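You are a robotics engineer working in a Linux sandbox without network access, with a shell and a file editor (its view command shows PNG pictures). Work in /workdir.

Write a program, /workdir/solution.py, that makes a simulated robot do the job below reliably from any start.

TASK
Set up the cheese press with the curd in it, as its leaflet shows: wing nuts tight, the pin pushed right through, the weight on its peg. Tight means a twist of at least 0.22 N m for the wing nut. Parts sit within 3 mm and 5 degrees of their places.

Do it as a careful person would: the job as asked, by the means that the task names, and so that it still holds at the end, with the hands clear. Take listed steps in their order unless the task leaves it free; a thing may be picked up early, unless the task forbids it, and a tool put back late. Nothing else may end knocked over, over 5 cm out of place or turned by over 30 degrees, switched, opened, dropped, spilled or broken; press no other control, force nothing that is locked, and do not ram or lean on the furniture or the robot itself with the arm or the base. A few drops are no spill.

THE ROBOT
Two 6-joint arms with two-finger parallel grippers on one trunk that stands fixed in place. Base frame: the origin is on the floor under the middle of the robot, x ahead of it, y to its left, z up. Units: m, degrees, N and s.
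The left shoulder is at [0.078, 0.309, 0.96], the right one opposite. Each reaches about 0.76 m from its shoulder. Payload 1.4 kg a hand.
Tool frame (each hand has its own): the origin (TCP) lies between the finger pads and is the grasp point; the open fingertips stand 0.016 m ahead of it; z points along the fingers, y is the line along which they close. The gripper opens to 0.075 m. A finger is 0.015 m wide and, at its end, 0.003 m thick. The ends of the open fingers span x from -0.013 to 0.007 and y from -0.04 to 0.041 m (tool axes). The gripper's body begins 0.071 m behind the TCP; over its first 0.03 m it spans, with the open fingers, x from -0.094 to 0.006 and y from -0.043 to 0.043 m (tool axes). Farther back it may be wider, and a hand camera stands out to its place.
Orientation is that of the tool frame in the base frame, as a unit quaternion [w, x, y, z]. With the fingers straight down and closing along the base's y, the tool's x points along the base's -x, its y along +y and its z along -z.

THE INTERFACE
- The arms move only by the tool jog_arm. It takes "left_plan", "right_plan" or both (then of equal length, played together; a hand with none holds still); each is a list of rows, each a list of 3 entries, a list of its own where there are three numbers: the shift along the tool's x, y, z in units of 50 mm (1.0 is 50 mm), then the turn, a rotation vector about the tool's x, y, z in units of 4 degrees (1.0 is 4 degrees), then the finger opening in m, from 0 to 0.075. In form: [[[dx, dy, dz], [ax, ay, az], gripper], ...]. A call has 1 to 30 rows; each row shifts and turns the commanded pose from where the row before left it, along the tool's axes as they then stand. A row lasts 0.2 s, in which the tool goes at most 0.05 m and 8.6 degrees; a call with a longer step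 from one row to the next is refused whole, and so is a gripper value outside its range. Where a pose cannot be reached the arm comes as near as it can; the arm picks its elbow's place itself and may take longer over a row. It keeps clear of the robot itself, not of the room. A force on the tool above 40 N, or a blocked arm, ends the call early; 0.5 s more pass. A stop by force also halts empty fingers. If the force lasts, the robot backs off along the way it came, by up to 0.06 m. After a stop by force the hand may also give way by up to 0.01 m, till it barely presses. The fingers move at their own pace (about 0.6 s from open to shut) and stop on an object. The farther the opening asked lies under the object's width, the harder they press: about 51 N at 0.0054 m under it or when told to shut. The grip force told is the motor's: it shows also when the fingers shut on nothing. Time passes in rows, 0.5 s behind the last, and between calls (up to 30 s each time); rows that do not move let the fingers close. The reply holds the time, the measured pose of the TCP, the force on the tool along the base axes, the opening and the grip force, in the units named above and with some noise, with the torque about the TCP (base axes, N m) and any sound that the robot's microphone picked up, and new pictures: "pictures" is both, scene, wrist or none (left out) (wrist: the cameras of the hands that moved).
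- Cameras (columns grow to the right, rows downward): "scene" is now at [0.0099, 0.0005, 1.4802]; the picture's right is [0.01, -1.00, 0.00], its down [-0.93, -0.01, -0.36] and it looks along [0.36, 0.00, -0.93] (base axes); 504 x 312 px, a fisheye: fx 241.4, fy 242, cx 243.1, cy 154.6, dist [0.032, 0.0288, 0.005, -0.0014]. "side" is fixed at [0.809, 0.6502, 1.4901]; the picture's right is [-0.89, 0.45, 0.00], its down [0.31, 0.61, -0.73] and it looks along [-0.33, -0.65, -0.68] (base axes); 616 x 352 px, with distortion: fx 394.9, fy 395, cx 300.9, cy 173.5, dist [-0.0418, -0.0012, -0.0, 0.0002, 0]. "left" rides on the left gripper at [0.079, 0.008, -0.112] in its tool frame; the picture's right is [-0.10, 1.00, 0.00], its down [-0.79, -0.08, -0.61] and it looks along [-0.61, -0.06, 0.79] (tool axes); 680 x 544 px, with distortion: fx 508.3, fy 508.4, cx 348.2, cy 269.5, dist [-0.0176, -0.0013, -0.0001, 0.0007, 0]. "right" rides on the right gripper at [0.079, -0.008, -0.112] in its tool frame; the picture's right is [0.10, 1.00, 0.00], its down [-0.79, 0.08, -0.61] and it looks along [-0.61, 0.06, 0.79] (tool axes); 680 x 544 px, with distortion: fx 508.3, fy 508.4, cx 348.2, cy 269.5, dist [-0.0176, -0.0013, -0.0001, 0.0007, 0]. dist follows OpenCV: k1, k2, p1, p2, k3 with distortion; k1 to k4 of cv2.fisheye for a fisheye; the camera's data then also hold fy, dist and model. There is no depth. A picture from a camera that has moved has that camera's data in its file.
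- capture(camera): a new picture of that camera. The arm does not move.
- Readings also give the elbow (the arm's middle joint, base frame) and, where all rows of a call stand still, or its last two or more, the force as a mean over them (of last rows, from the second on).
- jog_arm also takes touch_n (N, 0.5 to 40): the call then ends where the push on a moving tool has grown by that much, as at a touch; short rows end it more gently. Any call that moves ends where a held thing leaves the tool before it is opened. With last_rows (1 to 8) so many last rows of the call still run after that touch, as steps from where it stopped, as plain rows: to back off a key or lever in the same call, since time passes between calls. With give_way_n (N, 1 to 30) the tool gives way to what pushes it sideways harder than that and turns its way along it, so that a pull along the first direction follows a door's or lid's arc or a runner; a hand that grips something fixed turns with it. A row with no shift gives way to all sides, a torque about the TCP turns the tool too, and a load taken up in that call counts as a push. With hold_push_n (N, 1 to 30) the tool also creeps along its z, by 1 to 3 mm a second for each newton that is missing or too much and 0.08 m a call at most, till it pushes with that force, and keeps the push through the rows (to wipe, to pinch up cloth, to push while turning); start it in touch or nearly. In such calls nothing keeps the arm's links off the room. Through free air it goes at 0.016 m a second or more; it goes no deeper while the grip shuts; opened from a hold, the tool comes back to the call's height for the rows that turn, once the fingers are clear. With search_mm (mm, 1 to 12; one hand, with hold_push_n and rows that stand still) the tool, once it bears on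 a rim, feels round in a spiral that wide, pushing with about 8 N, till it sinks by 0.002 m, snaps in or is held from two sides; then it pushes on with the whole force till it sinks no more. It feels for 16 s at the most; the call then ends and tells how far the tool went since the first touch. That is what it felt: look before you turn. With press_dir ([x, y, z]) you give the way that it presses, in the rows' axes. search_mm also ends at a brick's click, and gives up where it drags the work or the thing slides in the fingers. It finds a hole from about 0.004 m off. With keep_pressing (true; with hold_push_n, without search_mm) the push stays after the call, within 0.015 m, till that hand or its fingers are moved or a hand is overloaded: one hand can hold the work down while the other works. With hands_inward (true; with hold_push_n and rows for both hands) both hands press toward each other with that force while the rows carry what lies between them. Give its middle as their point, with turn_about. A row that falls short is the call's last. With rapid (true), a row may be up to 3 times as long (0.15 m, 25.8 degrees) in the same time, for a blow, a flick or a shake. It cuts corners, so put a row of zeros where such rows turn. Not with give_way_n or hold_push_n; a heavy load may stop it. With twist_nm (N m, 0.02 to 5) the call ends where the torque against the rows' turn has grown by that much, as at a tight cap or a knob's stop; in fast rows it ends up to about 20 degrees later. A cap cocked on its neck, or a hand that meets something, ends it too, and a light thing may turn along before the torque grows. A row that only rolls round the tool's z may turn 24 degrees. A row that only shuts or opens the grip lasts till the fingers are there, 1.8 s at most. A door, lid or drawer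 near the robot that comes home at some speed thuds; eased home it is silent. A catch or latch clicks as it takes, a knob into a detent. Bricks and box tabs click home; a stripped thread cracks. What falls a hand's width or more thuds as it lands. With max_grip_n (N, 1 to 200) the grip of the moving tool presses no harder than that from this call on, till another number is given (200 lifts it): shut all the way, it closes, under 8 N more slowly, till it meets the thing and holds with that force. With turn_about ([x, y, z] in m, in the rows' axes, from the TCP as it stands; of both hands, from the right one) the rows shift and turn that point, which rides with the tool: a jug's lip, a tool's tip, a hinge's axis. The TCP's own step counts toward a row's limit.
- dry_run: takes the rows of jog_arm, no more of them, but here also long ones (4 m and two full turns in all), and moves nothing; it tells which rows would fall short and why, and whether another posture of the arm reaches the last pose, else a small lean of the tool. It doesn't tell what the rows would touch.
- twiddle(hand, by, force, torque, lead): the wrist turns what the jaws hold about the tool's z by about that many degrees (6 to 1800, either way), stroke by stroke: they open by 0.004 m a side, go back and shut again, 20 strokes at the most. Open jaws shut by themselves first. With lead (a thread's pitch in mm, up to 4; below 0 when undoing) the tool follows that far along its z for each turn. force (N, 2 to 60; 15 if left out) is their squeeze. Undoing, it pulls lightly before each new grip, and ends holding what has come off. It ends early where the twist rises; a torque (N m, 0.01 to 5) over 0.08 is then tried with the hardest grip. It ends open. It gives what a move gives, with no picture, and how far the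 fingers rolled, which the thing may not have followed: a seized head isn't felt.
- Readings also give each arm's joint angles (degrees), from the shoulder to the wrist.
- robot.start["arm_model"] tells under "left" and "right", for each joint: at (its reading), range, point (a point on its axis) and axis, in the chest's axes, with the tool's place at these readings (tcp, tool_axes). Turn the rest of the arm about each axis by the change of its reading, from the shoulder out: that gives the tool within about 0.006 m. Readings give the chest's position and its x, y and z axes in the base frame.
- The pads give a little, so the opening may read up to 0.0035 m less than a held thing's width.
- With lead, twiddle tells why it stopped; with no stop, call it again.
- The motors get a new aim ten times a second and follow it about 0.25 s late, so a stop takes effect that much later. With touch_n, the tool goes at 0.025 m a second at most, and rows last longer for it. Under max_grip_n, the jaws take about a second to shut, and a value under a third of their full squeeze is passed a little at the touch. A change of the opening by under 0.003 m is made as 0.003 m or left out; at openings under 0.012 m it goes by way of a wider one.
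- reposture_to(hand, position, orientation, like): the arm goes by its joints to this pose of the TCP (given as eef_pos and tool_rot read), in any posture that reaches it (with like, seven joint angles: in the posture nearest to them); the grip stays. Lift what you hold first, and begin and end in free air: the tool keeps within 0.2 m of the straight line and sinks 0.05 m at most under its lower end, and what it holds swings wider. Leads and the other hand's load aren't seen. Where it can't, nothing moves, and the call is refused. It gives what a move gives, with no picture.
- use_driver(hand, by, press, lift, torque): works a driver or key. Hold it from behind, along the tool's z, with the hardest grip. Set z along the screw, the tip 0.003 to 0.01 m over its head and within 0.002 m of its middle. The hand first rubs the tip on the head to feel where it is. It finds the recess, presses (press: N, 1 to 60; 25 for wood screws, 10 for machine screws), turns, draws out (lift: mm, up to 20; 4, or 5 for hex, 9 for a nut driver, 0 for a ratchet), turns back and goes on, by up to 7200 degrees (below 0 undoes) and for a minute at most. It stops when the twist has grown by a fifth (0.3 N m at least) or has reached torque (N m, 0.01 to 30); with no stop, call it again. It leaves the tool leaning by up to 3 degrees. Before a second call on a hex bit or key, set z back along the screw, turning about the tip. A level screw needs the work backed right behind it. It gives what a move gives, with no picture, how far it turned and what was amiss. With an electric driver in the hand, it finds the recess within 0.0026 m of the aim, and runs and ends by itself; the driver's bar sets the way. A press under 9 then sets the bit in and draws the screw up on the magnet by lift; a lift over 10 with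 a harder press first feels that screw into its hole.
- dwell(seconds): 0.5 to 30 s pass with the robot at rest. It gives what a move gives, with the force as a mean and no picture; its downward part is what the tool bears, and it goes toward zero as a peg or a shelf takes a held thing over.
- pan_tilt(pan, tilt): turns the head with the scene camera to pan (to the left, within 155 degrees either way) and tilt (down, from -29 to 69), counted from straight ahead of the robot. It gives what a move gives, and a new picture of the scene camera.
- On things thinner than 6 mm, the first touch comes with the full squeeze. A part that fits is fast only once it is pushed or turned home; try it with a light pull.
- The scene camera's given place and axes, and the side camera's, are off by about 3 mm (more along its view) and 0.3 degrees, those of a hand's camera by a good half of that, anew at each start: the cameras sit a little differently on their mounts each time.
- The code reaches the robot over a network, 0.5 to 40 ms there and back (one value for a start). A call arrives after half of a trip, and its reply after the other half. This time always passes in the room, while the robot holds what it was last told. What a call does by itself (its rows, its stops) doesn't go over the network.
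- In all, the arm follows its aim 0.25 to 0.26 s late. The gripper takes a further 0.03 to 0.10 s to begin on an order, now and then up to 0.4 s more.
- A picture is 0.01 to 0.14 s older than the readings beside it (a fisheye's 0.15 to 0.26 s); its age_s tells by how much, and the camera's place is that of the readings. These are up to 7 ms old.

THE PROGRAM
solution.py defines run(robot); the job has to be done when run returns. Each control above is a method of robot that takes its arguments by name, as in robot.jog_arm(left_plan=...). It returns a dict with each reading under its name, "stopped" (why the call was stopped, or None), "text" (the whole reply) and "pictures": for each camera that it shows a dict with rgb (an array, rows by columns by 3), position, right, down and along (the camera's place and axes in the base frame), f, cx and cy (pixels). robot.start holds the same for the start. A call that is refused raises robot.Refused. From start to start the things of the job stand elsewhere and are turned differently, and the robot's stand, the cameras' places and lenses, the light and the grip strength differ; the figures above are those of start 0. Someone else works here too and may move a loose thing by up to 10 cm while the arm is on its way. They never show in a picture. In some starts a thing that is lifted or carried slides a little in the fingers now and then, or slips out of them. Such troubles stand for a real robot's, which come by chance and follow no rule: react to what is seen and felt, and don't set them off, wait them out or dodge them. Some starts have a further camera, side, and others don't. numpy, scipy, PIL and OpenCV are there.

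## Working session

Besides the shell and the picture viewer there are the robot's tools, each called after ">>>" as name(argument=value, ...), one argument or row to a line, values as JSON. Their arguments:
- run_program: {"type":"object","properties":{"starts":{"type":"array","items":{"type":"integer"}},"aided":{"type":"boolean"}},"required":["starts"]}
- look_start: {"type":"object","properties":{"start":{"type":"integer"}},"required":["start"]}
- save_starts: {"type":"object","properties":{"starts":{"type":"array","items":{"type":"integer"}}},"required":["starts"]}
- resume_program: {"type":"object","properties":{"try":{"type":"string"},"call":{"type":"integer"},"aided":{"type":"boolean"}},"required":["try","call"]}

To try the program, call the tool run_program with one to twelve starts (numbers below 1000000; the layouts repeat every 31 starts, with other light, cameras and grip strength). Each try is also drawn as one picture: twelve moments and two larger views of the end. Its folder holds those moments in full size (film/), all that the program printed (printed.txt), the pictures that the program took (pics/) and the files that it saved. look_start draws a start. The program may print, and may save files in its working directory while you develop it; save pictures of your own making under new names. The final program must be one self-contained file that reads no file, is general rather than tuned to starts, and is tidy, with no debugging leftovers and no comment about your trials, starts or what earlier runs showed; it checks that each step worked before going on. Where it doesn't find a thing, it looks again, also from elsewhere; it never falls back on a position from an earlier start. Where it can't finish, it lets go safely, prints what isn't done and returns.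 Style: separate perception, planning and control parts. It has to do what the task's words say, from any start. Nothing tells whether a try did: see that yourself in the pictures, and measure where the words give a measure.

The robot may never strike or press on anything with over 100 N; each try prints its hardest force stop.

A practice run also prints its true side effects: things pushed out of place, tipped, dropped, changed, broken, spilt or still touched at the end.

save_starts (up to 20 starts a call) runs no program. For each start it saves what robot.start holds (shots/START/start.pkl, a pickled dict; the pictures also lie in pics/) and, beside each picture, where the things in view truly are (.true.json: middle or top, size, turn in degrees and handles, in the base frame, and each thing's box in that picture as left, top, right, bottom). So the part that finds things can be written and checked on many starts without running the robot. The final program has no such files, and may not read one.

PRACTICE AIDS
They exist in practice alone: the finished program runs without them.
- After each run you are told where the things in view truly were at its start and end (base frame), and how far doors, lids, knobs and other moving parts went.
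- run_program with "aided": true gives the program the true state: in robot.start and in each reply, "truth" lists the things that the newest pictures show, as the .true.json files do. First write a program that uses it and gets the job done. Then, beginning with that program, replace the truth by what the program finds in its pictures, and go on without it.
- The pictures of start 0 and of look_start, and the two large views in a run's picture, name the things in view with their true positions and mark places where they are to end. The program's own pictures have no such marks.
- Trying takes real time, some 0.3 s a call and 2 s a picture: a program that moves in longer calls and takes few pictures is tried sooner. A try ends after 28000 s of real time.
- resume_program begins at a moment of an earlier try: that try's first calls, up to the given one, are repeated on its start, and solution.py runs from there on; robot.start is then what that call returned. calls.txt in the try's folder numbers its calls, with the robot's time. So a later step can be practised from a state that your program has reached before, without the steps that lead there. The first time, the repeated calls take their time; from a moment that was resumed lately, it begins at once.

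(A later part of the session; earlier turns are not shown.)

```bash
cd /workdir && cat src/22_view.py; cat dev/dry.py | head -70
```

```text
class Lens:
    def __init__(self, picture):
        self.size = np.array(picture["rgb"].shape[1::-1])
        self.focal = np.array([picture["f"], picture.get("fy", picture["f"])])
        self.centre = np.array([picture["cx"], picture["cy"]])
        self.dist, self.fisheye = np.array(picture.get("dist", np.zeros(5))), picture.get("model") == "fisheye"

    def project(self, points):
        """Pixels of points given in the camera's axes."""
        depth = np.maximum(points[..., 2], MM)
        x, y, k = points[..., 0] / depth, points[..., 1] / depth, self.dist.tolist()
        square = x * x + y * y
        if self.fisheye:
            radius = np.sqrt(square) + 1e-9
            angle = np.arctan(radius)
            square = angle * angle
            scale = angle / radius * (1 + square * (k[0] + square * (k[1] + square * (k[2] + square * k[3]))))
            u, v = x * scale, y * scale
        else:
            square = np.minimum(square, 2)
            scale = 1 + square * (k[0] + square * (k[1] + square * k[4])) + 2 * k[2] * y + 2 * k[3] * x
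            u, v = x * scale + k[3] * square, y * scale + k[2] * square
        return np.stack([u, v], axis=-1) * self.focal + self.centre

    def shows(self, pixels, border=3):
        return np.all((pixels > border) & (pixels < self.size - 1 - border), axis=-1)

    def index(self, points):
        """The pixel of each point, counted row by row; what lies outside falls on the border."""
        pixels = np.clip(self.project(points) + 0.5, 0, self.size - 1).astype(np.int32)
        return pixels[..., 1] * self.size[0] + pixels[..., 0]

    def covered(self, bodies, grow):
        """Mask of what these bodies, posed in the camera's axes, cover."""
        mask = np.zeros(self.size[::-1], np.uint8)
        for corners in (carry(pose, solid.corners) for shape, pose in bodies for solid in shape.solids):
            if corners[:, 2].min() > 0.02:
                cv2.fillConvexPoly(mask, cv2.convexHull(self.project(corners).round().astype(np.int32)), 1)
        return cv2.dilate(mask, np.ones((2 * grow + 1,) * 2, np.uint8))


def sample(image, pixels, method=cv2.INTER_LINEAR):
    rows = np.asarray(pixels, np.float32).reshape(-1, pixels.shape[-2], 2)
    return cv2.remap(image, rows, None, method).reshape(pixels.shape[:-1] + image.shape[2:])


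class Outline:
    """The edges of a posed shape that face an eye.

    corners lie on the sharp solid, points on its rounded edges; out is nought except on the rim.
    """

    def __init__(self, shape, pose, eye):
        eye = carry(inverse(pose), eye)
        corners, tangents, first, second = shape.edges.transpose(1, 0, 2)
        facing = [np.sum(normal * (eye - corners), axis=1) > 0 for normal in (first, second)]
        rim, keep, mean = (facing[0] ^ facing[1])[:, None], facing[0] | facing[1], first + second
        out = unit(np.cross(tangents, eye - corners))
        out *= np.sign(np.sum(out * mean, axis=1))[:, None]
        core = mean / (1 + np.sum(first * second, axis=1))[:, None]
        points = corners + shape.softs[:, None] * (np.where(rim, out, unit(mean)) - core)
        trust = np.where(rim[:, 0], 1, 1 / (1 + (shape.softs / MM) ** 2))

        centres, axes, radii = shape.stations[:, :3], shape.stations[:, 3:6], shape.stations[:, 6:]
        sideways = np.cross(axes, eye - centres)
        sine = np.minimum(np.abs(radii) / np.maximum(norm(sideways)[:, None], 1e-6), 1)
        sideways, seen = unit(sideways), sine[:, 0] < 1
        spokes = np.sign(radii) * sideways * np.sqrt(1 - sine ** 2) + np.cross(sideways, axes) * sine
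        flanks = (centres + spokes * np.abs(radii))[seen]

        self.corners, self.points = (carry(pose, np.vstack([p[keep], flanks])) for p in (corners, points))
        self.tangents = spin(pose, np.vstack([tangents[keep], axes[seen]]))
        self.out = spin(pose, np.vstack([(out * rim)[keep], spokes[seen]]))
        self.trust = np.r_[trust[keep], np.ones(len(flanks))]


def in_sight(points, eye, bodies, grow):
    clear, rays = np.ones(len(points), bool), eye - points - 0.045 * unit(eye - points)
    for shape, pose in bodies:
        back = inverse(pose)
        clear &= ~shape.crossed(carry(back, points), spin(back, rays), grow)
    return clear


# Brightness, redness and yellowness of each stuff against the table's wood: mean and spread.
TINTS = {"wood": ((0, 0, 0), (0.16, 0.011, 0.06)),
         "pale": ((0, -0.04, -0.03), (0.23, 0.015, 0.07)),
         "green": ((-0.17, -0.243, -0.25), (0.2, 0.022, 0.065)),
         "red": ((-0.25, 0.112, 0.01), (0.27, 0.038, 0.12)),
         "brass": ((-0.2, -0.12, 0.22), (0.31, 0.047, 0.17)),
         "grey": ((0.22, -0.109, -0.3), (0.24, 0.018, 0.07)),
         "dark": ((-0.62, -0.096, -0.26), (0.13, 0.017, 0.055))}
STUFFS = [*TINTS, "glare"]
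UNKNOWN = len(STUFFS)


def tints(rgb):
    return np.log(rgb.astype(np.float32) + 60) @ np.float32([[0.3, 1, 0], [0.6, -1.25, 1], [0.1, 0.25, -1]])


def wood_tint(views):
    """The table's tint in one camera: it is the reddest of the large surfaces."""
    points, found = grid(spaced(0.33, 0.62, 0.01), spaced(-0.5, 0.5, 0.01), [TABLE_TOP]), []
    for view in views:
        pixels = view.project(points)
        found.append(tints(sample(cv2.blur(view.rgb, (3, 3)), pixels)[view.lens.shows(pixels)
                                                                      & view.unhidden(points, [])]))
    found = np.vstack(found)
    low, high = np.percentile(found[:, 1], [72, 95])
    tint = np.median(found[(found[:, 1] >= low) & (found[:, 1] <= high)], axis=0)
    for _ in range(3):
        tint = np.median(found[np.all(np.abs(found - tint) < [0.5, 0.018, 0.15], axis=1)], axis=0)
    return tint


class View:
    """A picture, the camera that took it and the arms as they stood."""

    FAINT = 0.018

    def __init__(self, picture, camera, postures):
        self.lens, self.camera, self.postures = Lens(picture), camera, dict(postures)
        self.rgb = np.asarray(picture["rgb"])
        tone = cv2.GaussianBlur(np.log(self.rgb.astype(np.float32) + 25), (0, 0), 0.6)
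        tone = tone @ np.float32([[0.4, 1.0, 0.35], [0.45, -1.0, 0.35], [0.15, 0, -0.7]])
        dx, dy = (cv2.Scharr(tone, cv2.CV_32F, *order) / 32 for order in ((1, 0), (0, 1)))
        xx, xy, yy = np.sum(dx * dx, axis=2), np.sum(dx * dy, axis=2), np.sum(dy * dy, axis=2)
        self.slopes = np.dstack([xx + yy, xx - yy, 2 * xy]).astype(np.float16)

    def labels(self, wood):
        """Each pixel's stuff; unknown on the hands and on the picture's border."""
        tint = (tints(cv2.GaussianBlur(self.rgb, (0, 0), 0.8)) - wood).astype(np.float32)
        best, labels = np.full(tint.shape[:2], np.inf), np.zeros(tint.shape[:2], np.uint8)
        for label, (mean, spread) in enumerate(np.float32(list(TINTS.values()))):
            cost = (6 + np.square(tint - mean) @ spread ** -2) * np.prod(spread) ** 0.22
            labels[cost < best], best = label, np.minimum(cost, best)
        labels[(self.rgb[..., 0] > 250) & (labels != STUFFS.index("red"))] = STUFFS.index("glare")
        labels[(self.rgb[..., 1] > 236) | (self.rgb[..., 2] > 200)] = STUFFS.index("grey")
        labels[self.covered([body for posture in self.postures.values() for body in posture.bodies()], 5)] = UNKNOWN
        labels[[0, -1]] = labels[:, [0, -1]] = UNKNOWN
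        return labels

    def covered(self, bodies, grow):
        back = inverse(self.pose())
        return self.lens.covered([(shape, back @ pose) for shape, pose in bodies], grow) > 0

    def pose(self):
        return self.camera.pose(self.postures)

    def project(self, points):
        return self.lens.project(carry(inverse(self.pose()), points))

    def unhidden(self, points, things, held_by=None):
        """Which points neither a thing nor a hand covers."""
        eye = self.pose()[:3, 3]
        clear = in_sight(points, eye, [(t.shape, t.pose(self.postures)) for t in things], -0.4 * MM)
        for hand, posture in self.postures.items():
            clear &= in_sight(points, eye, posture.bodies(), (0.3 if hand == held_by else 2) * MM)
        return clear

    def edges_of(self, thing, things):
        """The thing's visible edge points with their pixels, normals in the picture, weights and ways out."""
        line = Outline(thing.shape, thing.pose(self.postures), self.pose()[:3, 3])
        pixels = self.project(line.points)
        keep = self.lens.shows(pixels)
        keep[keep] = self.unhidden(line.corners[keep], {thing, *things}, thing.parent)
        along = self.project(line.points[keep] + line.tangents[keep] * thing.shape.step) - pixels[keep]
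        weights = line.trust[keep] * np.minimum(1, norm(along) / 6)
        return line.points[keep], pixels[keep], unit(along[:, ::-1] * [1, -1]), weights, line.out[keep]

    def edges_near(self, pixels, normals, reach):
        """Offsets and clearness of the few best edges across each normal."""
        steps = np.arange(-reach - 1, reach + 2)
        lines = pixels[:, None] + steps[:, None] * normals[:, None]
        low, high = np.maximum(lines.min(axis=(0, 1)) - 3, 0).astype(int), (lines.max(axis=(0, 1)) + 4).astype(int)
        slopes = sample(self.slopes[low[1]:high[1], low[0]:high[0]].astype(np.float32), lines - low, cv2.INTER_CUBIC)
        doubled = np.c_[normals[:, 0] ** 2 - normals[:, 1] ** 2, 2 * normals[:, 0] * normals[:, 1]]
        across = np.sum(slopes[..., 1:] * doubled[:, None], axis=2)
        power = np.sqrt(np.maximum(slopes[..., 0] + across, 0) / 2)
        before, here, after = power[:, :-2], power[:, 1:-1], power[:, 2:]
        aligned = np.clip(2.5 * across / (np.abs(slopes[..., 0]) + 1e-9) - 1.2, 0, 1)[:, 1:-1]
        clear = here ** 2 / (here ** 2 + self.FAINT ** 2) * aligned * ((here > before) & (here >= after))
        offsets = steps[1:-1] + np.clip((after - before) / (2 * (2 * here - before - after) + 1e-9), -0.5, 0.5)
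        best = np.argsort(-clear, axis=1)[:, :max(4, reach // 5)]
        return np.take_along_axis(offsets, best, 1), np.take_along_axis(clear, best, 1)


class Match:
    """The edges of one thing in one view, with the picture's edges near them."""

    def __init__(self, view, thing, things, reach):
        self.view, self.thing = view, thing
        self.points, pixels, normals, self.weights, out = view.edges_of(thing, things)
        if self.weights.sum() < 6:
            return
        self.offsets, self.clear = view.edges_near(pixels, normals, reach)
        moved = view.project(self.points + 0.1 * MM * np.eye(3)[:, None]) - pixels
        slope = np.sum(moved * normals, axis=2).T / (0.1 * MM)
        self.rows, self.swell = np.hstack([slope, np.cross(self.points, slope)]), np.sum(slope * out, axis=1)

    def twists(self, errors):
        """The twists that the errors give the thing against the camera."""
        twists = np.zeros((6, 6 * len(errors.slots)))
        for sign, frame in ((1, self.thing), (-1, self.view.camera)):
            for error, lever in frame.levers(self.view.postures):
                if error in errors.slots:
                    twists[:, errors.slots[error]] += sign * lever
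        return twists

    def pull(self, moved, width):
        """Where each edge point is drawn to, and how surely."""
        near = self.clear * np.exp(-0.5 * ((self.offsets - moved[..., None]) / width) ** 2)
        total = near.sum(axis=-1)
        return np.sum(near * self.offsets, axis=-1) / (total + 1e-9), total / (total + 0.15)

    def weighted(self, weights):
        """The rows times their weights, less what a slightly thicker or thinner outline would explain."""
        share = weights * self.swell
        return self.rows.T * weights - np.outer(self.rows.T @ share, share) / (share @ self.swell + (0.25 * MM) ** -2)

    def supported(self, moved):
        nearness = np.exp(-0.5 * ((self.offsets - moved[..., None]) / 1.3) ** 2)
        return np.max(self.clear * nearness, axis=-1) @ self.weights


def extent(matches):
    return sum(match.weights.sum() for match in matches)


def support(matches):
    """The share of the edges that the pictures bear out."""
    return sum(match.supported(np.zeros(1)) for match in matches) / (extent(matches) + 8)


def matches_of(views, seen, things, reach):
    matches = [Match(view, thing, things, reach) for view in views for thing in seen]
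    return [match for match in matches if match.weights.sum() >= 6]


def adjust(views, seen, free, things=(), reaches=(8, 4, 3)):
    """Changes the free errors till the edges of the seen things lie on those in the views."""
    errors = Errors(free)
    stiffness = errors.spreads() ** -2
    for reach in reaches:
        matches, values, step = matches_of(views, seen, things, reach), errors.values(), np.zeros(len(stiffness))
        twists = [match.twists(errors) for match in matches]
        for width in np.geomspace(reach / 2, max(0.8, reach / 5), 6):
            normal, drive = np.diag(stiffness), stiffness * (errors.centres() - values)
            for match, twist in zip(matches, twists):
                target, sure = match.pull(match.rows @ (twist @ step), width)
                weights = match.weights * sure * min(1, 80 / match.weights.sum()) / max(1, width / 2) ** 2
                weighted = match.weighted(weights) if width < 1.3 else match.rows.T * weights
                normal += twist.T @ (weighted @ match.rows) @ twist
                drive += twist.T @ (weighted @ target)
            step = np.linalg.solve(normal, drive)
        errors.set(values + step)


def leaps(matches, errors, rng, least):
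    """Up to two values of the errors that bring the edges onto others farther off, with at least this support."""
    if not matches:
        return []
    rows = [(match.rows @ match.twists(errors) * errors.spreads()).astype(np.float32) for match in matches]
    steps = rng.normal(size=(80, len(errors.values()))) * rng.uniform(0.17, 0.75, (80, 1))
    for width in np.geomspace(rng.uniform(6, 20), 1.5, 7).tolist():
        normal, drive = np.eye(steps.shape[1]), 0
        for match, own in zip(matches, rows):
            target, sure = match.pull(steps @ own.T, width)
            weighted = own.T * (match.weights * sure / max(1, width / 2) ** 2).astype(np.float32)[:, None]
            normal, drive = normal + weighted @ own, drive + weighted @ target[..., None].astype(np.float32)
        steps = np.linalg.solve(normal, drive)[..., 0]
    fits = sum(match.supported(steps @ own.T) for match, own in zip(matches, rows)) / (extent(matches) + 8)
    steps = steps[np.argsort(0.04 * norm(steps) - fits)[:np.sum(fits > least)]]
    return errors.values() + np.vstack([steps[:1], steps[norm(steps - steps[:1]) > 0.3][:1]]) * errors.spreads()
"""dry run without perception: dry.py [-v] START|ckpath ...  (runs /workdir/solution.py's run on the kinematic fake)"""
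import sys, os, runpy, pickle, traceback; sys.path[:0] = ['/workdir/dev', '/workdir/tmp']
import numpy as np, fake
def dry(arg, verbose):
    G = {'__name__': 'sol'}; exec(compile(open(os.environ.get('SOL', '/workdir/solution.py')).read(), 'solution.py', 'exec'), G); S = G['_S']
    s = int(arg.split('_start')[1].split('/')[0]) if '/' in arg else int(arg)
    robot = fake.Fake(s % 31); DEG = G['DEG']
    class V:
        def __init__(v, cam, post): v.camera, v.postures = cam, post
        def pose(v): return v.camera.pose(v.postures)
    G['Rig'].look = lambda r, h: V(r.arms[h].limb.camera, r.postures())
    G['Scene'].follow = lambda *a, **k: None; G['matches_of'] = lambda *a: []; G['Scene'].review = lambda *a: None; G['Scene'].catch = G['Scene'].fit = lambda *a: 1; G['Scene'].locate = lambda *a: True; S['last'] = ''
    G['Docking'].low_side = lambda d: np.zeros(3); G['Rig'].scrub = lambda *a: None; G['BURDEN'].update(dict.fromkeys(G['BURDEN'], 0)); ex = G['Arm'].exerting; G['Arm'].exerting = lambda a, q, f, *r: np.linalg.solve(a.chain.screws(q), np.r_[f * 0.001, 0, 0, 0]) * (np.linalg.norm(f) < 4)
    G['checkpoint'] = lambda label, **k: G['say']('== CK', label) if verbose else None
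    if not verbose:
        G['say'] = lambda *a: print(*[str(x)[:170] for x in a]) if any(w in str(a) for w in os.environ.get('SHOW', '!!,NO VIEW,stage,level').split(',')) else None
    lifts = [24, 12, 0]; disc = G['Scene'].discover; G['Scene'].tint = lambda *a: 1
    G['Scene'].discover = lambda sc, t, g, v: disc(sc, t, g[[int(lifts.pop(0) / 1.5) * 4]], v) if t.kind == 'pin' and lifts else t.kind in ('nut', 'pin', 'weight') and disc(sc, t, G['shift']([0, 0.004 * (t.kind == 'weight' and swings.pop()), 0]) @ g, v); swings = [0] * 9 + [1]
    reach = G['Hands'].reach_for
    def reach_for(h, arm, t, take): robot.width = take.pinch.width - 0.001; return reach(h, arm, t, take)
    G['Hands'].reach_for = reach_for
    def begin(_):
        S['robot'] = robot
        if '/' in arg:
            job, label, extra = G['undump'](arg); fresh = G['seats']()
            for a, b in zip(fresh, job.seats): a.thing, a.tried = b.thing, getattr(b, 'tried', False)
            job.seats = fresh; job.scene.__dict__.setdefault("failed_takes", [])
            for h, a in job.rig.arms.items():
                if not hasattr(a, 'friction'): a.friction, a.play = G['Friction'](), np.zeros(6)
                robot.T[h], robot.q[h] = a.command_pose.copy(), a.posture.read.copy()
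            robot.r.update(job.rig.reading)
        else:
            import sv
            _, sc, _ = sv.found(s); job, label, extra = G['Job'](robot), 'survey', {}; job.done = 1
            job.scene.table.__dict__.update(near=sc.table.near, left=sc.table.left, right=sc.table.right, leaflets=sc.table.leaflets)
            S['job'] = job; job.scene.unseen_height = 0.16; job.hands.park(); job.scene.unseen_height = 0
            job.scene.things = [G['Thing'](t.kind, t.pose(), G['FREE']) for t in sc.things]
        S['job'] = job
        return job, label, extra
    rec = G['Job'].recover
    def recover(job):
        os.makedirs(f'/workdir/tmp/j/base_start{s}', exist_ok=True)
        if job.mishaps == 1: G['dump']((job, 'fail', {}), f'/workdir/tmp/j/base_start{s}/fail.pkl')
        rec(job)
    G['Job'].recover = recover
    G['begin'] = begin; t0 = os.times()[0]
    try: G['run'](robot)
    except Exception: print(traceback.format_exc()[-600:]); sys.exit()
    print(f'--- {s}: t {robot.r["t"]:.0f} cpu {os.times()[0]-t0:.0f} done {sum(bool(x.thing) for x in S["job"].seats)}', flush=True)
if __name__ == '__main__':
    os.chdir('/workdir/tmp')
    for a in sys.argv[1:]:
        if a != '-v': dry(a, '-v' in sys.argv)
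```

```bash
cd /workdir && export OMP_NUM_THREADS=1 OPENBLAS_NUM_THREADS=1; ./build.sh dev/harness.py dev/x_run.py; for i in $(seq 110); do pgrep -f dry.py >/dev/null || break; sleep 5; done; python dev/ds.py tmp/d1.txt | cut -c1-400
```

```text
28: 13 cpu 343 d2 nutR7:12> levR51:52> levR17:16> levL16:10> pinR6:23>
29: 13 cpu 146 d6 disL3:11> nutR5:13 levR42:21> levR3:10 pinR6:34>
3: 13 cpu 117 d2 disL3:12> nutR5:10> levR16:11> weiR0:10
7: 13 cpu 105 d1 curL1:9 folL0:4> nutR7:12> levR42:11>
```

```bash
cd /workdir && find runs/071_* runs/072_start145 runs/072_start91 -name 'v[0-9]*.pkl' -delete; find runs -type f | wc -l; sed -i 's/; Job.TRIES = 3//' dev/x_run.py; ./build.sh dev/harness.py dev/x_run.py; tail -7 solution.py; rm -rf tmp/src_073; cp -r src tmp/src_073
```

```text
2340
trace(Rig, 'haul', lambda s, r, arm, a, b, *k: f'    haul miss {(arm.tool() - b)[:3, 3] / MM} tip {carry(arm.tool(), Z * FINGERTIP) / MM}')
UNTIL = 99
def run(robot):
    job, label, extra = begin(robot); steps = job.steps()[:UNTIL]
    while job.done < len(steps) and job.attempt(*steps[job.done]):
        job.done += 1; checkpoint(f'{job.done}{steps[job.done - 1][0].split()[-1]}')
    say('END', job.done, 'of', len(steps), 'mishaps', job.mishaps)
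```

>>> run_program(
  starts=[183,184,156,158,159,161,162,175,181,185],
)

```text
start 183: the program ran to its end; ended at 2649 s after 1241 calls; force stops 0; side effects: none; picture: runs/073_start183/film.png
truly, at the start (base frame, m): cheese press base middle [0.529, -0.019, 0.817], turned 150.0 degrees; whey dish middle [0.617, 0.46, 0.758], turned 126.0 degrees; cheese mould middle [0.642, 0.213, 0.776], turned -57.0 degrees; cheese curd middle [0.372, 0.384, 0.77], turned 123.0 degrees; round follower middle [0.437, 0.255, 0.763], turned 89.0 degrees; press pillar middle [0.557, 0.289, 0.796], turned -84.0 degrees; press pillar middle [0.495, 0.473, 0.786], turned -152.0 degrees; press bridge middle [0.564, -0.292, 0.78], turned -108.0 degrees; press plunger middle [0.361, 0.281, 0.779], turned 89.0 degrees; press lever middle [0.692, -0.302, 0.747], turned 89.0 degrees; pivot pin middle [0.373, -0.273, 0.758], turned 150.0 degrees; iron weight middle [0.388, -0.357, 0.764], turned -15.0 degrees; wing nut middle [0.433, -0.216, 0.759], turned 179.0 degrees; wing nut middle [0.46, -0.316, 0.759], turned -88.0 degrees; lever board middle [0.505, -0.332, 0.745], turned -88.0 degrees; curd board middle [0.491, 0.327, 0.753], turned -90.0 degrees
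truly, at the end (base frame, m): cheese press base middle [0.383, -0.012, 0.817], turned 106.0 degrees; whey dish middle [0.393, -0.047, 0.777], turned 64.0 degrees; cheese mould middle [0.392, -0.046, 0.798], turned -101.0 degrees; cheese curd middle [0.392, -0.047, 0.795], turned 109.0 degrees; round follower middle [0.392, -0.047, 0.828], turned -12.0 degrees; press pillar middle [0.416, -0.13, 0.814], turned -119.0 degrees; press pillar middle [0.37, 0.038, 0.814], turned 150.0 degrees; press bridge middle [0.393, -0.045, 0.89], turned 105.0 degrees; press plunger middle [0.393, -0.046, 0.87], turned 15.0 degrees; press lever middle [0.665, -0.304, 0.747], turned 95.0 degrees; pivot pin middle [0.355, -0.284, 0.758], turned 153.0 degrees; iron weight middle [0.374, -0.367, 0.764], turned -13.0 degrees; wing nut middle [0.416, -0.131, 0.885], turned -91.0 degrees; wing nut middle [0.369, 0.039, 0.885], turned -73.0 degrees; lever board middle [0.488, -0.34, 0.745], turned -85.0 degrees; curd board middle [0.491, 0.327, 0.753], turned -90.0 degrees
END 13 of 17 mishaps 5

start 184: the program ran to its end; ended at 4669 s after 2305 calls; force stops 0; side effects: none; picture: runs/073_start184/film.png
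truly, at the start (base frame, m): cheese press base middle [0.509, -0.081, 0.817], turned -154.0 degrees; whey dish middle [0.678, 0.372, 0.757], turned -4.0 degrees; cheese mould middle [0.602, 0.136, 0.776], turned -128.0 degrees; cheese curd middle [0.54, 0.23, 0.77], turned 95.0 degrees; round follower middle [0.504, 0.116, 0.763], turned 111.0 degrees; press pillar middle [0.689, 0.106, 0.796], turned -127.0 degrees; press pillar middle [0.396, 0.427, 0.753], turned -1.0 degrees; press bridge middle [0.597, -0.459, 0.78], turned 96.0 degrees; press plunger middle [0.482, 0.395, 0.749], turned 173.0 degrees; press lever middle [0.729, -0.277, 0.764], turned 84.0 degrees; pivot pin middle [0.391, -0.316, 0.753], turned -124.0 degrees; iron weight middle [0.461, -0.47, 0.764], turned -90.0 degrees; wing nut middle [0.506, -0.381, 0.759], turned -90.0 degrees; lever board middle [0.551, -0.399, 0.745], turned -90.0 degrees; curd board middle [0.545, 0.23, 0.753], turned -90.0 degrees
truly, at the end (base frame, m): cheese press base middle [0.397, -0.063, 0.817], turned -92.0 degrees; whey dish middle [0.396, -0.029, 0.777], turned 38.0 degrees; cheese mould middle [0.396, -0.028, 0.798], turned -160.0 degrees; cheese curd middle [0.395, -0.027, 0.795], turned 56.0 degrees; round follower middle [0.395, -0.029, 0.828], turned 85.0 degrees; press pillar middle [0.401, 0.06, 0.814], turned -138.0 degrees; press pillar middle [0.396, -0.117, 0.814], turned 149.0 degrees; press bridge middle [0.398, -0.028, 0.89], turned -92.0 degrees; press plunger middle [0.398, -0.028, 0.87], turned 47.0 degrees; press lever middle [0.398, -0.095, 0.915], turned -91.0 degrees; pivot pin middle [0.363, -0.003, 0.906], turned -71.0 degrees; iron weight middle [0.441, -0.485, 0.764],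 turned -86.0 degrees; lever board middle [0.526, -0.41, 0.745], turned -86.0 degrees; curd board middle [0.545, 0.23, 0.753], turned -90.0 degrees
END 14 of 17 mishaps 9

start 156: the program ran to its end; ended at 3176 s after 1547 calls; force stops 1, the hardest at 40 N; side effects: none; picture: runs/073_start156/film.png
truly, at the start (base frame, m): cheese press base middle [0.585, -0.031, 0.817], turned -113.0 degrees; whey dish middle [0.682, 0.418, 0.758], turned -10.0 degrees; cheese mould middle [0.615, 0.224, 0.776], turned -73.0 degrees; cheese curd middle [0.552, 0.401, 0.77], turned -128.0 degrees; round follower middle [0.376, 0.164, 0.761], turned -132.0 degrees; press pillar middle [0.414, 0.239, 0.796], turned -20.0 degrees; press pillar middle [0.525, 0.174, 0.796], turned 156.0 degrees; press bridge middle [0.518, -0.498, 0.777], turned -6.0 degrees; press plunger middle [0.463, 0.309, 0.779], turned -155.0 degrees; press lever middle [0.61, -0.323, 0.769], turned 105.0 degrees; pivot pin middle [0.457, -0.302, 0.758], turned 89.0 degrees; iron weight middle [0.44, -0.357, 0.764], turned 161.0 degrees; wing nut middle [0.525, -0.244, 0.759], turned 163.0 degrees; wing nut middle [0.518, -0.321, 0.759], turned -88.0 degrees; curd board middle [0.545, 0.28, 0.753], turned -90.0 degrees; lever board middle [0.545, -0.35, 0.745], turned -90.0 degrees
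truly, at the end (base frame, m): cheese press base middle [0.408, -0.036, 0.817], turned -97.0 degrees; whey dish middle [0.412, -0.001, 0.777], turned -1.0 degrees; cheese mould middle [0.412, -0.002, 0.798], turned -110.0 degrees; cheese curd middle [0.413, -0.002, 0.795], turned -162.0 degrees; round follower middle [0.412, -0.002, 0.828], turned 176.0 degrees; press pillar middle [0.402, -0.089, 0.814], turned -60.0 degrees; press pillar middle [0.425, 0.086, 0.814], turned 115.0 degrees; press bridge middle [0.413, -0.003, 0.89], turned -98.0 degrees; press plunger middle [0.413, -0.002, 0.87], turned 107.0 degrees; press lever middle [0.404, -0.071, 0.915], turned -98.0 degrees; pivot pin middle [0.412, 0.033, 0.91], turned -97.0 degrees; iron weight middle [0.39, -0.167, 0.928], turned -162.0 degrees; wing nut middle [0.424, 0.086, 0.885], turned -134.0 degrees; wing nut middle [0.401, -0.089, 0.885], turned -25.0 degrees; lever board middle [0.545, -0.35, 0.745], turned -90.0 degrees; curd board middle [0.545, 0.28, 0.753], turned -90.0 degrees
END 17 of 17 mishaps 1

start 158: the program ran to its end; ended at 3794 s after 1884 calls; force stops 0; side effects: none; picture: runs/073_start158/film.png
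truly, at the start (base frame, m): cheese press base middle [0.5, 0.044, 0.817], turned 18.0 degrees; whey dish middle [0.661, 0.46, 0.758], turned 40.0 degrees; cheese mould middle [0.642, 0.257, 0.776], turned 54.0 degrees; cheese curd middle [0.448, 0.466, 0.77], turned 84.0 degrees; round follower middle [0.463, 0.282, 0.763], turned 114.0 degrees; press pillar middle [0.346, 0.531, 0.753], turned -174.0 degrees; press pillar middle [0.519, 0.431, 0.796], turned -153.0 degrees; press bridge middle [0.518, -0.239, 0.78], turned -86.0 degrees; press plunger middle [0.357, 0.276, 0.779], turned 158.0 degrees; press lever middle [0.619, -0.206, 0.769], turned -118.0 degrees; pivot pin middle [0.328, -0.227, 0.758], turned -6.0 degrees; iron weight middle [0.385, -0.372, 0.764], turned 30.0 degrees; wing nut middle [0.469, -0.162, 0.759], turned -86.0 degrees; wing nut middle [0.456, -0.217, 0.759], turned -169.0 degrees; curd board middle [0.504, 0.364, 0.753], turned -83.0 degrees; lever board middle [0.483, -0.242, 0.745], turned -86.0 degrees
truly, at the end (base frame, m): cheese press base middle [0.434, 0.064, 0.817], turned 46.0 degrees; whey dish middle [0.41, 0.038, 0.777], turned -25.0 degrees; cheese mould middle [0.409, 0.038, 0.798], turned 21.0 degrees; cheese curd middle [0.407, 0.035, 0.795], turned 57.0 degrees; round follower middle [0.408, 0.037, 0.828], turned 114.0 degrees; press pillar middle [0.471, 0.103, 0.814], turned 178.0 degrees; press pillar middle [0.348, -0.024, 0.814], turned 150.0 degrees; press bridge middle [0.409, 0.039, 0.89], turned 46.0 degrees; press plunger middle [0.409, 0.039, 0.87], turned -127.0 degrees; press lever middle [0.456, 0.089, 0.915], turned 46.0 degrees; pivot pin middle [0.505, -0.038, 0.748], turned -116.0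 degrees; iron weight middle [0.385, -0.372, 0.764], turned 30.0 degrees; wing nut middle [0.348, -0.024, 0.885], turned -77.0 degrees; wing nut middle [0.471, 0.102, 0.885], turned 179.0 degrees; curd board middle [0.506, 0.366, 0.753], turned -84.0 degrees; lever board middle [0.483, -0.242, 0.745], turned -86.0 degrees
END 14 of 17 mishaps 10

start 159: the program ran to its end; ended at 3080 s after 1502 calls; force stops 0; side effects: none; picture: runs/073_start159/film.png
truly, at the start (base frame, m): cheese press base middle [0.49, -0.005, 0.817], turned -176.0 degrees; whey dish middle [0.581, 0.387, 0.759], turned -115.0 degrees; cheese mould middle [0.597, 0.222, 0.776], turned 178.0 degrees; cheese curd middle [0.362, 0.333, 0.77], turned 171.0 degrees; round follower middle [0.478, 0.298, 0.763], turned 4.0 degrees; press pillar middle [0.464, 0.22, 0.796], turned 134.0 degrees; press pillar middle [0.37, 0.244, 0.796], turned 19.0 degrees; press bridge middle [0.48, -0.3, 0.78], turned -90.0 degrees; press plunger middle [0.33, 0.22, 0.769], turned 5.0 degrees; press lever middle [0.559, -0.222, 0.769], turned 73.0 degrees; pivot pin middle [0.297, -0.233, 0.758], turned 77.0 degrees; iron weight middle [0.296, -0.445, 0.76], turned 89.0 degrees; wing nut middle [0.39, -0.197, 0.759], turned 88.0 degrees; wing nut middle [0.424, -0.271, 0.759], turned -47.0 degrees; lever board middle [0.445, -0.3, 0.745], turned -90.0 degrees; curd board middle [0.491, 0.306, 0.753], turned -82.0 degrees
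truly, at the end (base frame, m): cheese press base middle [0.386, 0.013, 0.817], turned -126.0 degrees; whey dish middle [0.406, 0.042, 0.777], turned 122.0 degrees; cheese mould middle [0.405, 0.042, 0.798], turned -164.0 degrees; cheese curd middle [0.405, 0.041, 0.795], turned -166.0 degrees; round follower middle [0.405, 0.042, 0.828], turned -109.0 degrees; press pillar middle [0.355, -0.029, 0.814], turned 24.0 degrees; press pillar middle [0.459, 0.113, 0.814], turned 14.0 degrees; press bridge middle [0.407, 0.042, 0.89], turned -127.0 degrees; press plunger middle [0.407, 0.042, 0.87], turned -18.0 degrees; press lever middle [0.367, -0.014, 0.915], turned -126.0 degrees; pivot pin middle [0.422, 0.074, 0.91], turned -126.0 degrees; iron weight middle [0.31, -0.093, 0.928], turned -154.0 degrees; wing nut middle [0.458, 0.113, 0.885], turned 37.0 degrees; wing nut middle [0.355, -0.029, 0.885], turned -54.0 degrees; lever board middle [0.445, -0.3, 0.745], turned -90.0 degrees; curd board middle [0.487, 0.312, 0.753], turned -83.0 degrees
END 17 of 17 mishaps 1

start 161: the program ran to its end; ended at 4192 s after 2098 calls; force stops 0; side effects: none; picture: runs/073_start161/film.png
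truly, at the start (base frame, m): cheese press base middle [0.589, 0.02, 0.817], turned -15.0 degrees; whey dish middle [0.7, 0.464, 0.759], turned -149.0 degrees; cheese mould middle [0.69, 0.279, 0.776], turned -53.0 degrees; cheese curd middle [0.526, 0.458, 0.77], turned -131.0 degrees; round follower middle [0.59, 0.261, 0.763], turned -73.0 degrees; press pillar middle [0.426, 0.399, 0.796], turned -21.0 degrees; press pillar middle [0.457, 0.303, 0.796], turned -171.0 degrees; press bridge middle [0.552, -0.39, 0.78], turned -94.0 degrees; press plunger middle [0.468, 0.211, 0.769], turned 81.0 degrees; press lever middle [0.682, -0.363, 0.769], turned -52.0 degrees; pivot pin middle [0.385, -0.212, 0.748], turned -3.0 degrees; iron weight middle [0.464, -0.43, 0.76], turned -125.0 degrees; wing nut middle [0.536, -0.166, 0.759], turned 25.0 degrees; wing nut middle [0.497, -0.315, 0.759], turned -57.0 degrees; lever board middle [0.549, -0.297, 0.745], turned -97.0 degrees; curd board middle [0.575, 0.362, 0.753], turned -84.0 degrees
truly, at the end (base frame, m): cheese press base middle [0.472, 0.114, 0.817], turned 0.0 degrees; whey dish middle [0.435, 0.114, 0.777], turned 154.0 degrees; cheese mould middle [0.435, 0.114, 0.798], turned -84.0 degrees; cheese curd middle [0.436, 0.112, 0.795], turned -156.0 degrees; round follower middle [0.436, 0.113, 0.828], turned 47.0 degrees; press pillar middle [0.525, 0.114, 0.814], turned -54.0 degrees; press pillar middle [0.349, 0.114, 0.814], turned 163.0 degrees; press bridge middle [0.437, 0.114, 0.89], turned 0.0 degrees; press plunger middle [0.437, 0.114, 0.87], turned 98.0 degrees; press lever middle [0.507, 0.115, 0.915], turned 0.0 degrees; pivot pin middle [0.401, 0.078, 0.905], turned -13.0 degrees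; iron weight middle [0.464, -0.43, 0.76], turned -125.0 degrees; wing nut middle [0.525, 0.114, 0.885], turned -27.0 degrees; wing nut middle [0.349, 0.115, 0.885], turned 34.0 degrees; lever board middle [0.549, -0.297, 0.745], turned -97.0 degrees; curd board middle [0.575, 0.362, 0.753], turned -84.0 degrees
END 14 of 17 mishaps 6

start 162: the program ran to its end; ended at 3787 s after 1891 calls; force stops 0; side effects: none; picture: runs/073_start162/film.png
truly, at the start (base frame, m): cheese press base middle [0.551, -0.132, 0.817], turned 14.0 degrees; whey dish middle [0.66, 0.352, 0.759], turned -118.0 degrees; cheese mould middle [0.596, 0.148, 0.776], turned 108.0 degrees; cheese curd middle [0.448, 0.354, 0.77], turned -19.0 degrees; round follower middle [0.472, 0.18, 0.763], turned -2.0 degrees; press pillar middle [0.403, 0.139, 0.796], turned 120.0 degrees; press pillar middle [0.444, 0.067, 0.753], turned 173.0 degrees; press bridge middle [0.543, -0.482, 0.78], turned 93.0 degrees; press plunger middle [0.651, 0.233, 0.779], turned 92.0 degrees; press lever middle [0.648, -0.454, 0.769], turned 72.0 degrees; pivot pin middle [0.385, -0.371, 0.758], turned -102.0 degrees; iron weight middle [0.394, -0.531, 0.764], turned 125.0 degrees; wing nut middle [0.476, -0.287, 0.749], turned -38.0 degrees; wing nut middle [0.476, -0.41, 0.759], turned -102.0 degrees; lever board middle [0.516, -0.438, 0.745], turned -102.0 degrees; curd board middle [0.547, 0.238, 0.753], turned -97.0 degrees
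truly, at the end (base frame, m): cheese press base middle [0.432, -0.187, 0.817], turned 16.0 degrees; whey dish middle [0.399, -0.198, 0.777], turned -171.0 degrees; cheese mould middle [0.399, -0.198, 0.798], turned 84.0 degrees; cheese curd middle [0.398, -0.197, 0.795], turned -75.0 degrees; round follower middle [0.398, -0.198, 0.828], turned -73.0 degrees; press pillar middle [0.483, -0.173, 0.814], turned 91.0 degrees; press pillar middle [0.314, -0.221, 0.814], turned -90.0 degrees; press bridge middle [0.399, -0.196, 0.89], turned 16.0 degrees; press plunger middle [0.4, -0.196, 0.87], turned 1.0 degrees; press lever middle [0.465, -0.173, 0.915], turned 18.0 degrees; pivot pin middle [0.375, -0.242, 0.905], turned 5.0 degrees; iron weight middle [0.394, -0.531, 0.764], turned 125.0 degrees; wing nut middle [0.483, -0.172, 0.885], turned -6.0 degrees; wing nut middle [0.314, -0.22, 0.885], turned 18.0 degrees; lever board middle [0.516, -0.438, 0.745], turned -102.0 degrees; curd board middle [0.547, 0.238, 0.753], turned -97.0 degrees
END 14 of 17 mishaps 5

start 175: the program ran to its end; ended at 1536 s after 800 calls; force stops 0; side effects: press pillar on the floor; picture: runs/073_start175/film.png
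truly, at the start (base frame, m): cheese press base middle [0.467, -0.09, 0.817], turned -83.0 degrees; whey dish middle [0.553, 0.352, 0.759], turned -133.0 degrees; cheese mould middle [0.615, 0.11, 0.776], turned -95.0 degrees; cheese curd middle [0.425, 0.222, 0.77], turned -110.0 degrees; round follower middle [0.507, 0.234, 0.763], turned -7.0 degrees; press pillar middle [0.737, 0.244, 0.753], turned -91.0 degrees; press pillar middle [0.379, 0.348, 0.796], turned 179.0 degrees; press bridge middle [0.58, -0.42, 0.78], turned -94.0 degrees; press plunger middle [0.578, 0.187, 0.779], turned -106.0 degrees; press lever middle [0.706, -0.409, 0.769], turned 126.0 degrees; pivot pin middle [0.442, -0.411, 0.758], turned -14.0 degrees; iron weight middle [0.4, -0.534, 0.764], turned -176.0 degrees; wing nut middle [0.487, -0.297, 0.759], turned 51.0 degrees; wing nut middle [0.533, -0.408, 0.759], turned 112.0 degrees; lever board middle [0.545, -0.417, 0.745], turned -94.0 degrees; curd board middle [0.527, 0.223, 0.753], turned -90.0 degrees
truly, at the end (base frame, m): cheese press base middle [0.428, -0.083, 0.817], turned -69.0 degrees; whey dish middle [0.415, -0.05, 0.777], turned 159.0 degrees; cheese mould middle [0.416, -0.049, 0.798], turned -89.0 degrees; cheese curd middle [0.417, -0.051, 0.795], turned -145.0 degrees; round follower middle [0.415, -0.049, 0.828], turned -31.0 degrees; press pillar middle [0.387, 0.021, 0.013], turned -136.0 degrees; press pillar middle [0.383, 0.032, 0.814], turned 126.0 degrees; press bridge middle [0.58, -0.42, 0.78], turned -94.0 degrees; press plunger middle [0.578, 0.187, 0.779], turned -106.0 degrees; press lever middle [0.706, -0.409, 0.769], turned 126.0 degrees; pivot pin middle [0.442, -0.411, 0.758],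 turned -14.0 degrees; iron weight middle [0.4, -0.534, 0.764], turned -176.0 degrees; wing nut middle [0.487, -0.297, 0.759], turned 51.0 degrees; wing nut middle [0.533, -0.408, 0.759], turned 112.0 degrees; lever board middle [0.545, -0.417, 0.745], turned -94.0 degrees; curd board middle [0.527, 0.223, 0.753], turned -90.0 degrees
END 8 of 17 mishaps 5

start 181: the program ran to its end; ended at 3796 s after 1829 calls; force stops 0; side effects: none; picture: runs/073_start181/film.png
truly, at the start (base frame, m): cheese press base middle [0.432, -0.168, 0.817], turned -100.0 degrees; whey dish middle [0.602, 0.262, 0.759], turned -99.0 degrees; cheese mould middle [0.558, 0.112, 0.776], turned 84.0 degrees; cheese curd middle [0.489, 0.245, 0.77], turned 2.0 degrees; round follower middle [0.412, 0.058, 0.763], turned 151.0 degrees; press pillar middle [0.438, 0.131, 0.796], turned -101.0 degrees; press pillar middle [0.308, 0.217, 0.796], turned 172.0 degrees; press bridge middle [0.5, -0.509, 0.78], turned -77.0 degrees; press plunger middle [0.387, 0.245, 0.779], turned -84.0 degrees; press lever middle [0.61, -0.365, 0.767], turned 84.0 degrees; pivot pin middle [0.396, -0.556, 0.758], turned 11.0 degrees; iron weight middle [0.37, -0.638, 0.764], turned -177.0 degrees; wing nut middle [0.423, -0.371, 0.748], turned -171.0 degrees; wing nut middle [0.41, -0.471, 0.759], turned 87.0 degrees; curd board middle [0.444, 0.165, 0.753], turned -99.0 degrees; lever board middle [0.465, -0.516, 0.745], turned -77.0 degrees
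truly, at the end (base frame, m): cheese press base middle [0.389, -0.103, 0.817], turned -100.0 degrees; whey dish middle [0.396, -0.067, 0.777], turned -173.0 degrees; cheese mould middle [0.396, -0.066, 0.798], turned 73.0 degrees; cheese curd middle [0.395, -0.065, 0.795], turned 20.0 degrees; round follower middle [0.395, -0.066, 0.828], turned 157.0 degrees; press pillar middle [0.41, 0.018, 0.814], turned -175.0 degrees; press pillar middle [0.38, -0.156, 0.814], turned 94.0 degrees; press bridge middle [0.395, -0.069, 0.89], turned -100.0 degrees; press plunger middle [0.395, -0.068, 0.87], turned -111.0 degrees; press lever middle [0.384, -0.137, 0.915], turned -99.0 degrees; pivot pin middle [0.394, -0.033, 0.91], turned -100.0 degrees; iron weight middle [0.368, -0.233, 0.928], turned -125.0 degrees; wing nut middle [0.41, 0.018, 0.885], turned -128.0 degrees; wing nut middle [0.381, -0.155, 0.885], turned 97.0 degrees; lever board middle [0.465, -0.516, 0.745], turned -77.0 degrees; curd board middle [0.446, 0.173, 0.753], turned -98.0 degrees
END 17 of 17 mishaps 6

start 185: the program ran to its end; ended at 3759 s after 1793 calls; force stops 0; side effects: none; picture: runs/073_start185/film.png
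truly, at the start (base frame, m): cheese press base middle [0.429, -0.045, 0.817], turned 100.0 degrees; whey dish middle [0.64, 0.397, 0.759], turned -119.0 degrees; cheese mould middle [0.603, 0.134, 0.773], turned 148.0 degrees; cheese curd middle [0.494, 0.324, 0.77], turned -104.0 degrees; round follower middle [0.436, 0.421, 0.76], turned -112.0 degrees; press pillar middle [0.464, 0.109, 0.781], turned -177.0 degrees; press pillar middle [0.635, 0.276, 0.796], turned -177.0 degrees; press bridge middle [0.534, -0.483, 0.78], turned 85.0 degrees; press plunger middle [0.351, 0.421, 0.769], turned -141.0 degrees; press lever middle [0.639, -0.371, 0.769], turned -100.0 degrees; pivot pin middle [0.336, -0.333, 0.758], turned -60.0 degrees; iron weight middle [0.413, -0.402, 0.764], turned 72.0 degrees; wing nut middle [0.516, -0.257, 0.752], turned 93.0 degrees; wing nut middle [0.501, -0.324, 0.759], turned -82.0 degrees; curd board middle [0.495, 0.28, 0.753], turned -90.0 degrees; lever board middle [0.483, -0.399, 0.745], turned -88.0 degrees
truly, at the end (base frame, m): cheese press base middle [0.4, -0.029, 0.817], turned 106.0 degrees; whey dish middle [0.41, -0.062, 0.777], turned -161.0 degrees; cheese mould middle [0.41, -0.063, 0.798], turned 163.0 degrees; cheese curd middle [0.41, -0.062, 0.795], turned -145.0 degrees; round follower middle [0.409, -0.063, 0.828], turned 27.0 degrees; press pillar middle [0.435, -0.147, 0.814], turned -59.0 degrees; press pillar middle [0.386, 0.022, 0.814], turned 140.0 degrees; press bridge middle [0.41, -0.062, 0.89], turned 106.0 degrees; press plunger middle [0.41, -0.062, 0.87], turned 113.0 degrees; press lever middle [0.391, 0.004, 0.915], turned 106.0 degrees; pivot pin middle [0.426, -0.094, 0.91], turned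 -75.0 degrees; iron weight middle [0.364, 0.097, 0.928], turned 134.0 degrees; wing nut middle [0.435, -0.147, 0.885], turned 70.0 degrees; wing nut middle [0.385, 0.022, 0.885], turned -112.0 degrees; lever board middle [0.483, -0.399, 0.745], turned -88.0 degrees; curd board middle [0.495, 0.28, 0.753], turned -90.0 degrees
END 17 of 17 mishaps 3
```

```bash
cd /workdir; grep -H '!!' runs/073_*/log.txt | sed 's/runs.073_start//; s/.log.txt//' | cut -c1-190
```

```text
156:2041 !! While tightening the nut: a move was stopped: stopped in row 7 (right hand): the force on the tool passed its limit at 40 N (the readings are from after the stop); the commanded 
158:320 !! While fitting the dish: the dish is not in the hand as it should be <fetch>pick>.
158:1760 !! While tightening the nut: the right arm does not reach <install>insert>enter>stroke>reaching>.
158:1841 !! While tightening the nut: the right arm does not reach <install>insert>enter>stroke>reaching>.
158:1931 !! While tightening the nut: the right arm does not reach <install>insert>enter>stroke>reaching>.
158:2022 !! While tightening the nut: the right arm does not reach <install>insert>sink>ease>line>reaching>.
158:3292 !! While pushing through the pin: the right arm does not reach <checks>install>insert_pin>start_pin>wriggle>twist_pin>wriggle_rows>reaching>.
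158:3409 !! While pushing through the pin: the right arm does not reach <checks>install>insert_pin>start_pin>wriggle>twist_pin>wriggle_rows>reaching>.
158:3520 !! While pushing through the pin: the right arm does not reach <checks>install>insert_pin>start_pin>wriggle>twist_pin>wriggle_rows>reaching>.
158:3648 !! While pushing through the pin: a move was stopped: out of reach <checks>install>insert_pin>start_pin>wriggle>twist_pin>send>.
158:3754 !! While pushing through the pin: the right arm does not reach <checks>install>insert_pin>start_pin>wriggle>twist_pin>wriggle_rows>reaching>.
159:696 !! While fitting the pillar: a move was stopped: stopped in row 11 (left hand): the held thing left the tool; the commanded pose is now the measured one <present>move>travel>send>.
161:1118 !! While tightening the nut: the right arm does not reach <install>insert>enter>stroke>reaching>.
161:3164 !! While pushing through the pin: the right arm does not reach <checks>install>insert_pin>start_pin>wriggle>twist_pin>wriggle_rows>reaching>.
161:3421 !! While pushing through the pin: the pin is not to be seen <checks>install>fetch>find>.
161:3674 !! While pushing through the pin: the pin is not to be seen <checks>install>fetch>find>.
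161:3887 !! While pushing through the pin: the pin is not to be seen <checks>install>fetch>find>.
161:4168 !! While pushing through the pin: the pin is not to be seen <checks>install>fetch>find>.
162:2781 !! While pushing through the pin: the right arm does not reach <checks>install>insert_pin>start_pin>wriggle>twist_pin>wriggle_rows>reaching>.
162:3051 !! While pushing through the pin: the pin is not to be seen <checks>install>fetch>find>.
162:3281 !! While pushing through the pin: the pin is not to be seen <checks>install>fetch>find>.
162:3503 !! While pushing through the pin: the pin is not to be seen <checks>install>fetch>find>.
162:3763 !! While pushing through the pin: the pin is not to be seen <checks>install>fetch>find>.
175:649 !! While fitting the pillar: a move was stopped: stopped in row 1 (left hand): the held thing left the tool; the commanded pose is now the measured one <fetch>put_down>stroke>send>.
175:902 !! While fitting the pillar: the pillar is not to be seen <fetch>find>.
175:1151 !! While fitting the pillar: the pillar is not to be seen <fetch>find>.
175:1429 !! While fitting the pillar: the pillar is not to be seen <fetch>find>.
175:1520 !! While fitting the pillar: the pillar is not in the hand as it should be <fetch>pick>.
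181:944 !! While tightening the nut: the nut is not in the hand as it should be <install>fetch>pick>.
181:2186 !! While fitting the plunger: the right arm does not reach <fetch>pick>reach_for>stroke>reaching>.
181:2257 !! While fitting the plunger: the right arm does not reach <fetch>pick>reach_for>stroke>reaching>.
181:2778 !! While pushing through the pin: the left arm does not reach <checks>install>insert_pin>start_pin>wriggle>twist_pin>wriggle_rows>reaching>.
181:2907 !! While pushing through the pin: the left arm does not reach <checks>install>insert_pin>start_pin>wriggle>twist_pin>wriggle_rows>reaching>.
181:3155 !! While pushing through the pin: the left arm does not reach <checks>install>insert_pin>start_pin>wriggle>twist_pin>wriggle_rows>reaching>.
183:2257 !! While fitting the lever: the lever is not in the hand as it should be <fetch>pick>.
183:2374 !! While fitting the lever: the right arm does not reach <fetch>pick>reach_for>stroke>reaching>.
183:2469 !! While fitting the lever: no hand can take the lever <fetch>.
183:2552 !! While fitting the lever: no hand can take the lever <fetch>.
183:2605 !! While fitting the lever: no hand can take the lever <fetch>.
184:2479 !! While fitting the lever: the lever is not in the hand as it should be <fetch>pick>.
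184:2868 !! While fitting the lever: the fingers do not get round the lever <fetch>pick>reach_for>.
184:2937 !! While fitting the lever: a move was stopped: stopped in row 5 (right hand): the held thing left the tool; the commanded pose is now the measured one <fetch>put_down>move>travel>s
184:3473 !! While fitting the lever: the lever does not go into its place <insert>.
184:3771 !! While pushing through the pin: the left arm does not reach <checks>install>insert_pin>start_pin>wriggle>twist_pin>wriggle_rows>reaching>.
184:4002 !! While pushing through the pin: the pin is not to be seen <checks>install>fetch>find>.
184:4226 !! While pushing through the pin: the pin is not to be seen <checks>install>fetch>find>.
184:4434 !! While pushing through the pin: the pin is not to be seen <checks>install>fetch>find>.
184:4648 !! While pushing through the pin: the pin is not to be seen <checks>install>fetch>find>.
185:237 !! While fitting the dish: a move was stopped: stopped in row 8 (left hand): the held thing left the tool; the commanded pose is now the measured one <fetch>pick>advance>send>.
185:2913 !! While pushing through the pin: a move was stopped: stopped in row 8 (right hand): the held thing left the tool; the commanded pose is now the measured one <checks>install>fetch>p
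185:3060 !! While pushing through the pin: the pin is not in the hand as it should be <checks>install>fetch>pick>.
```

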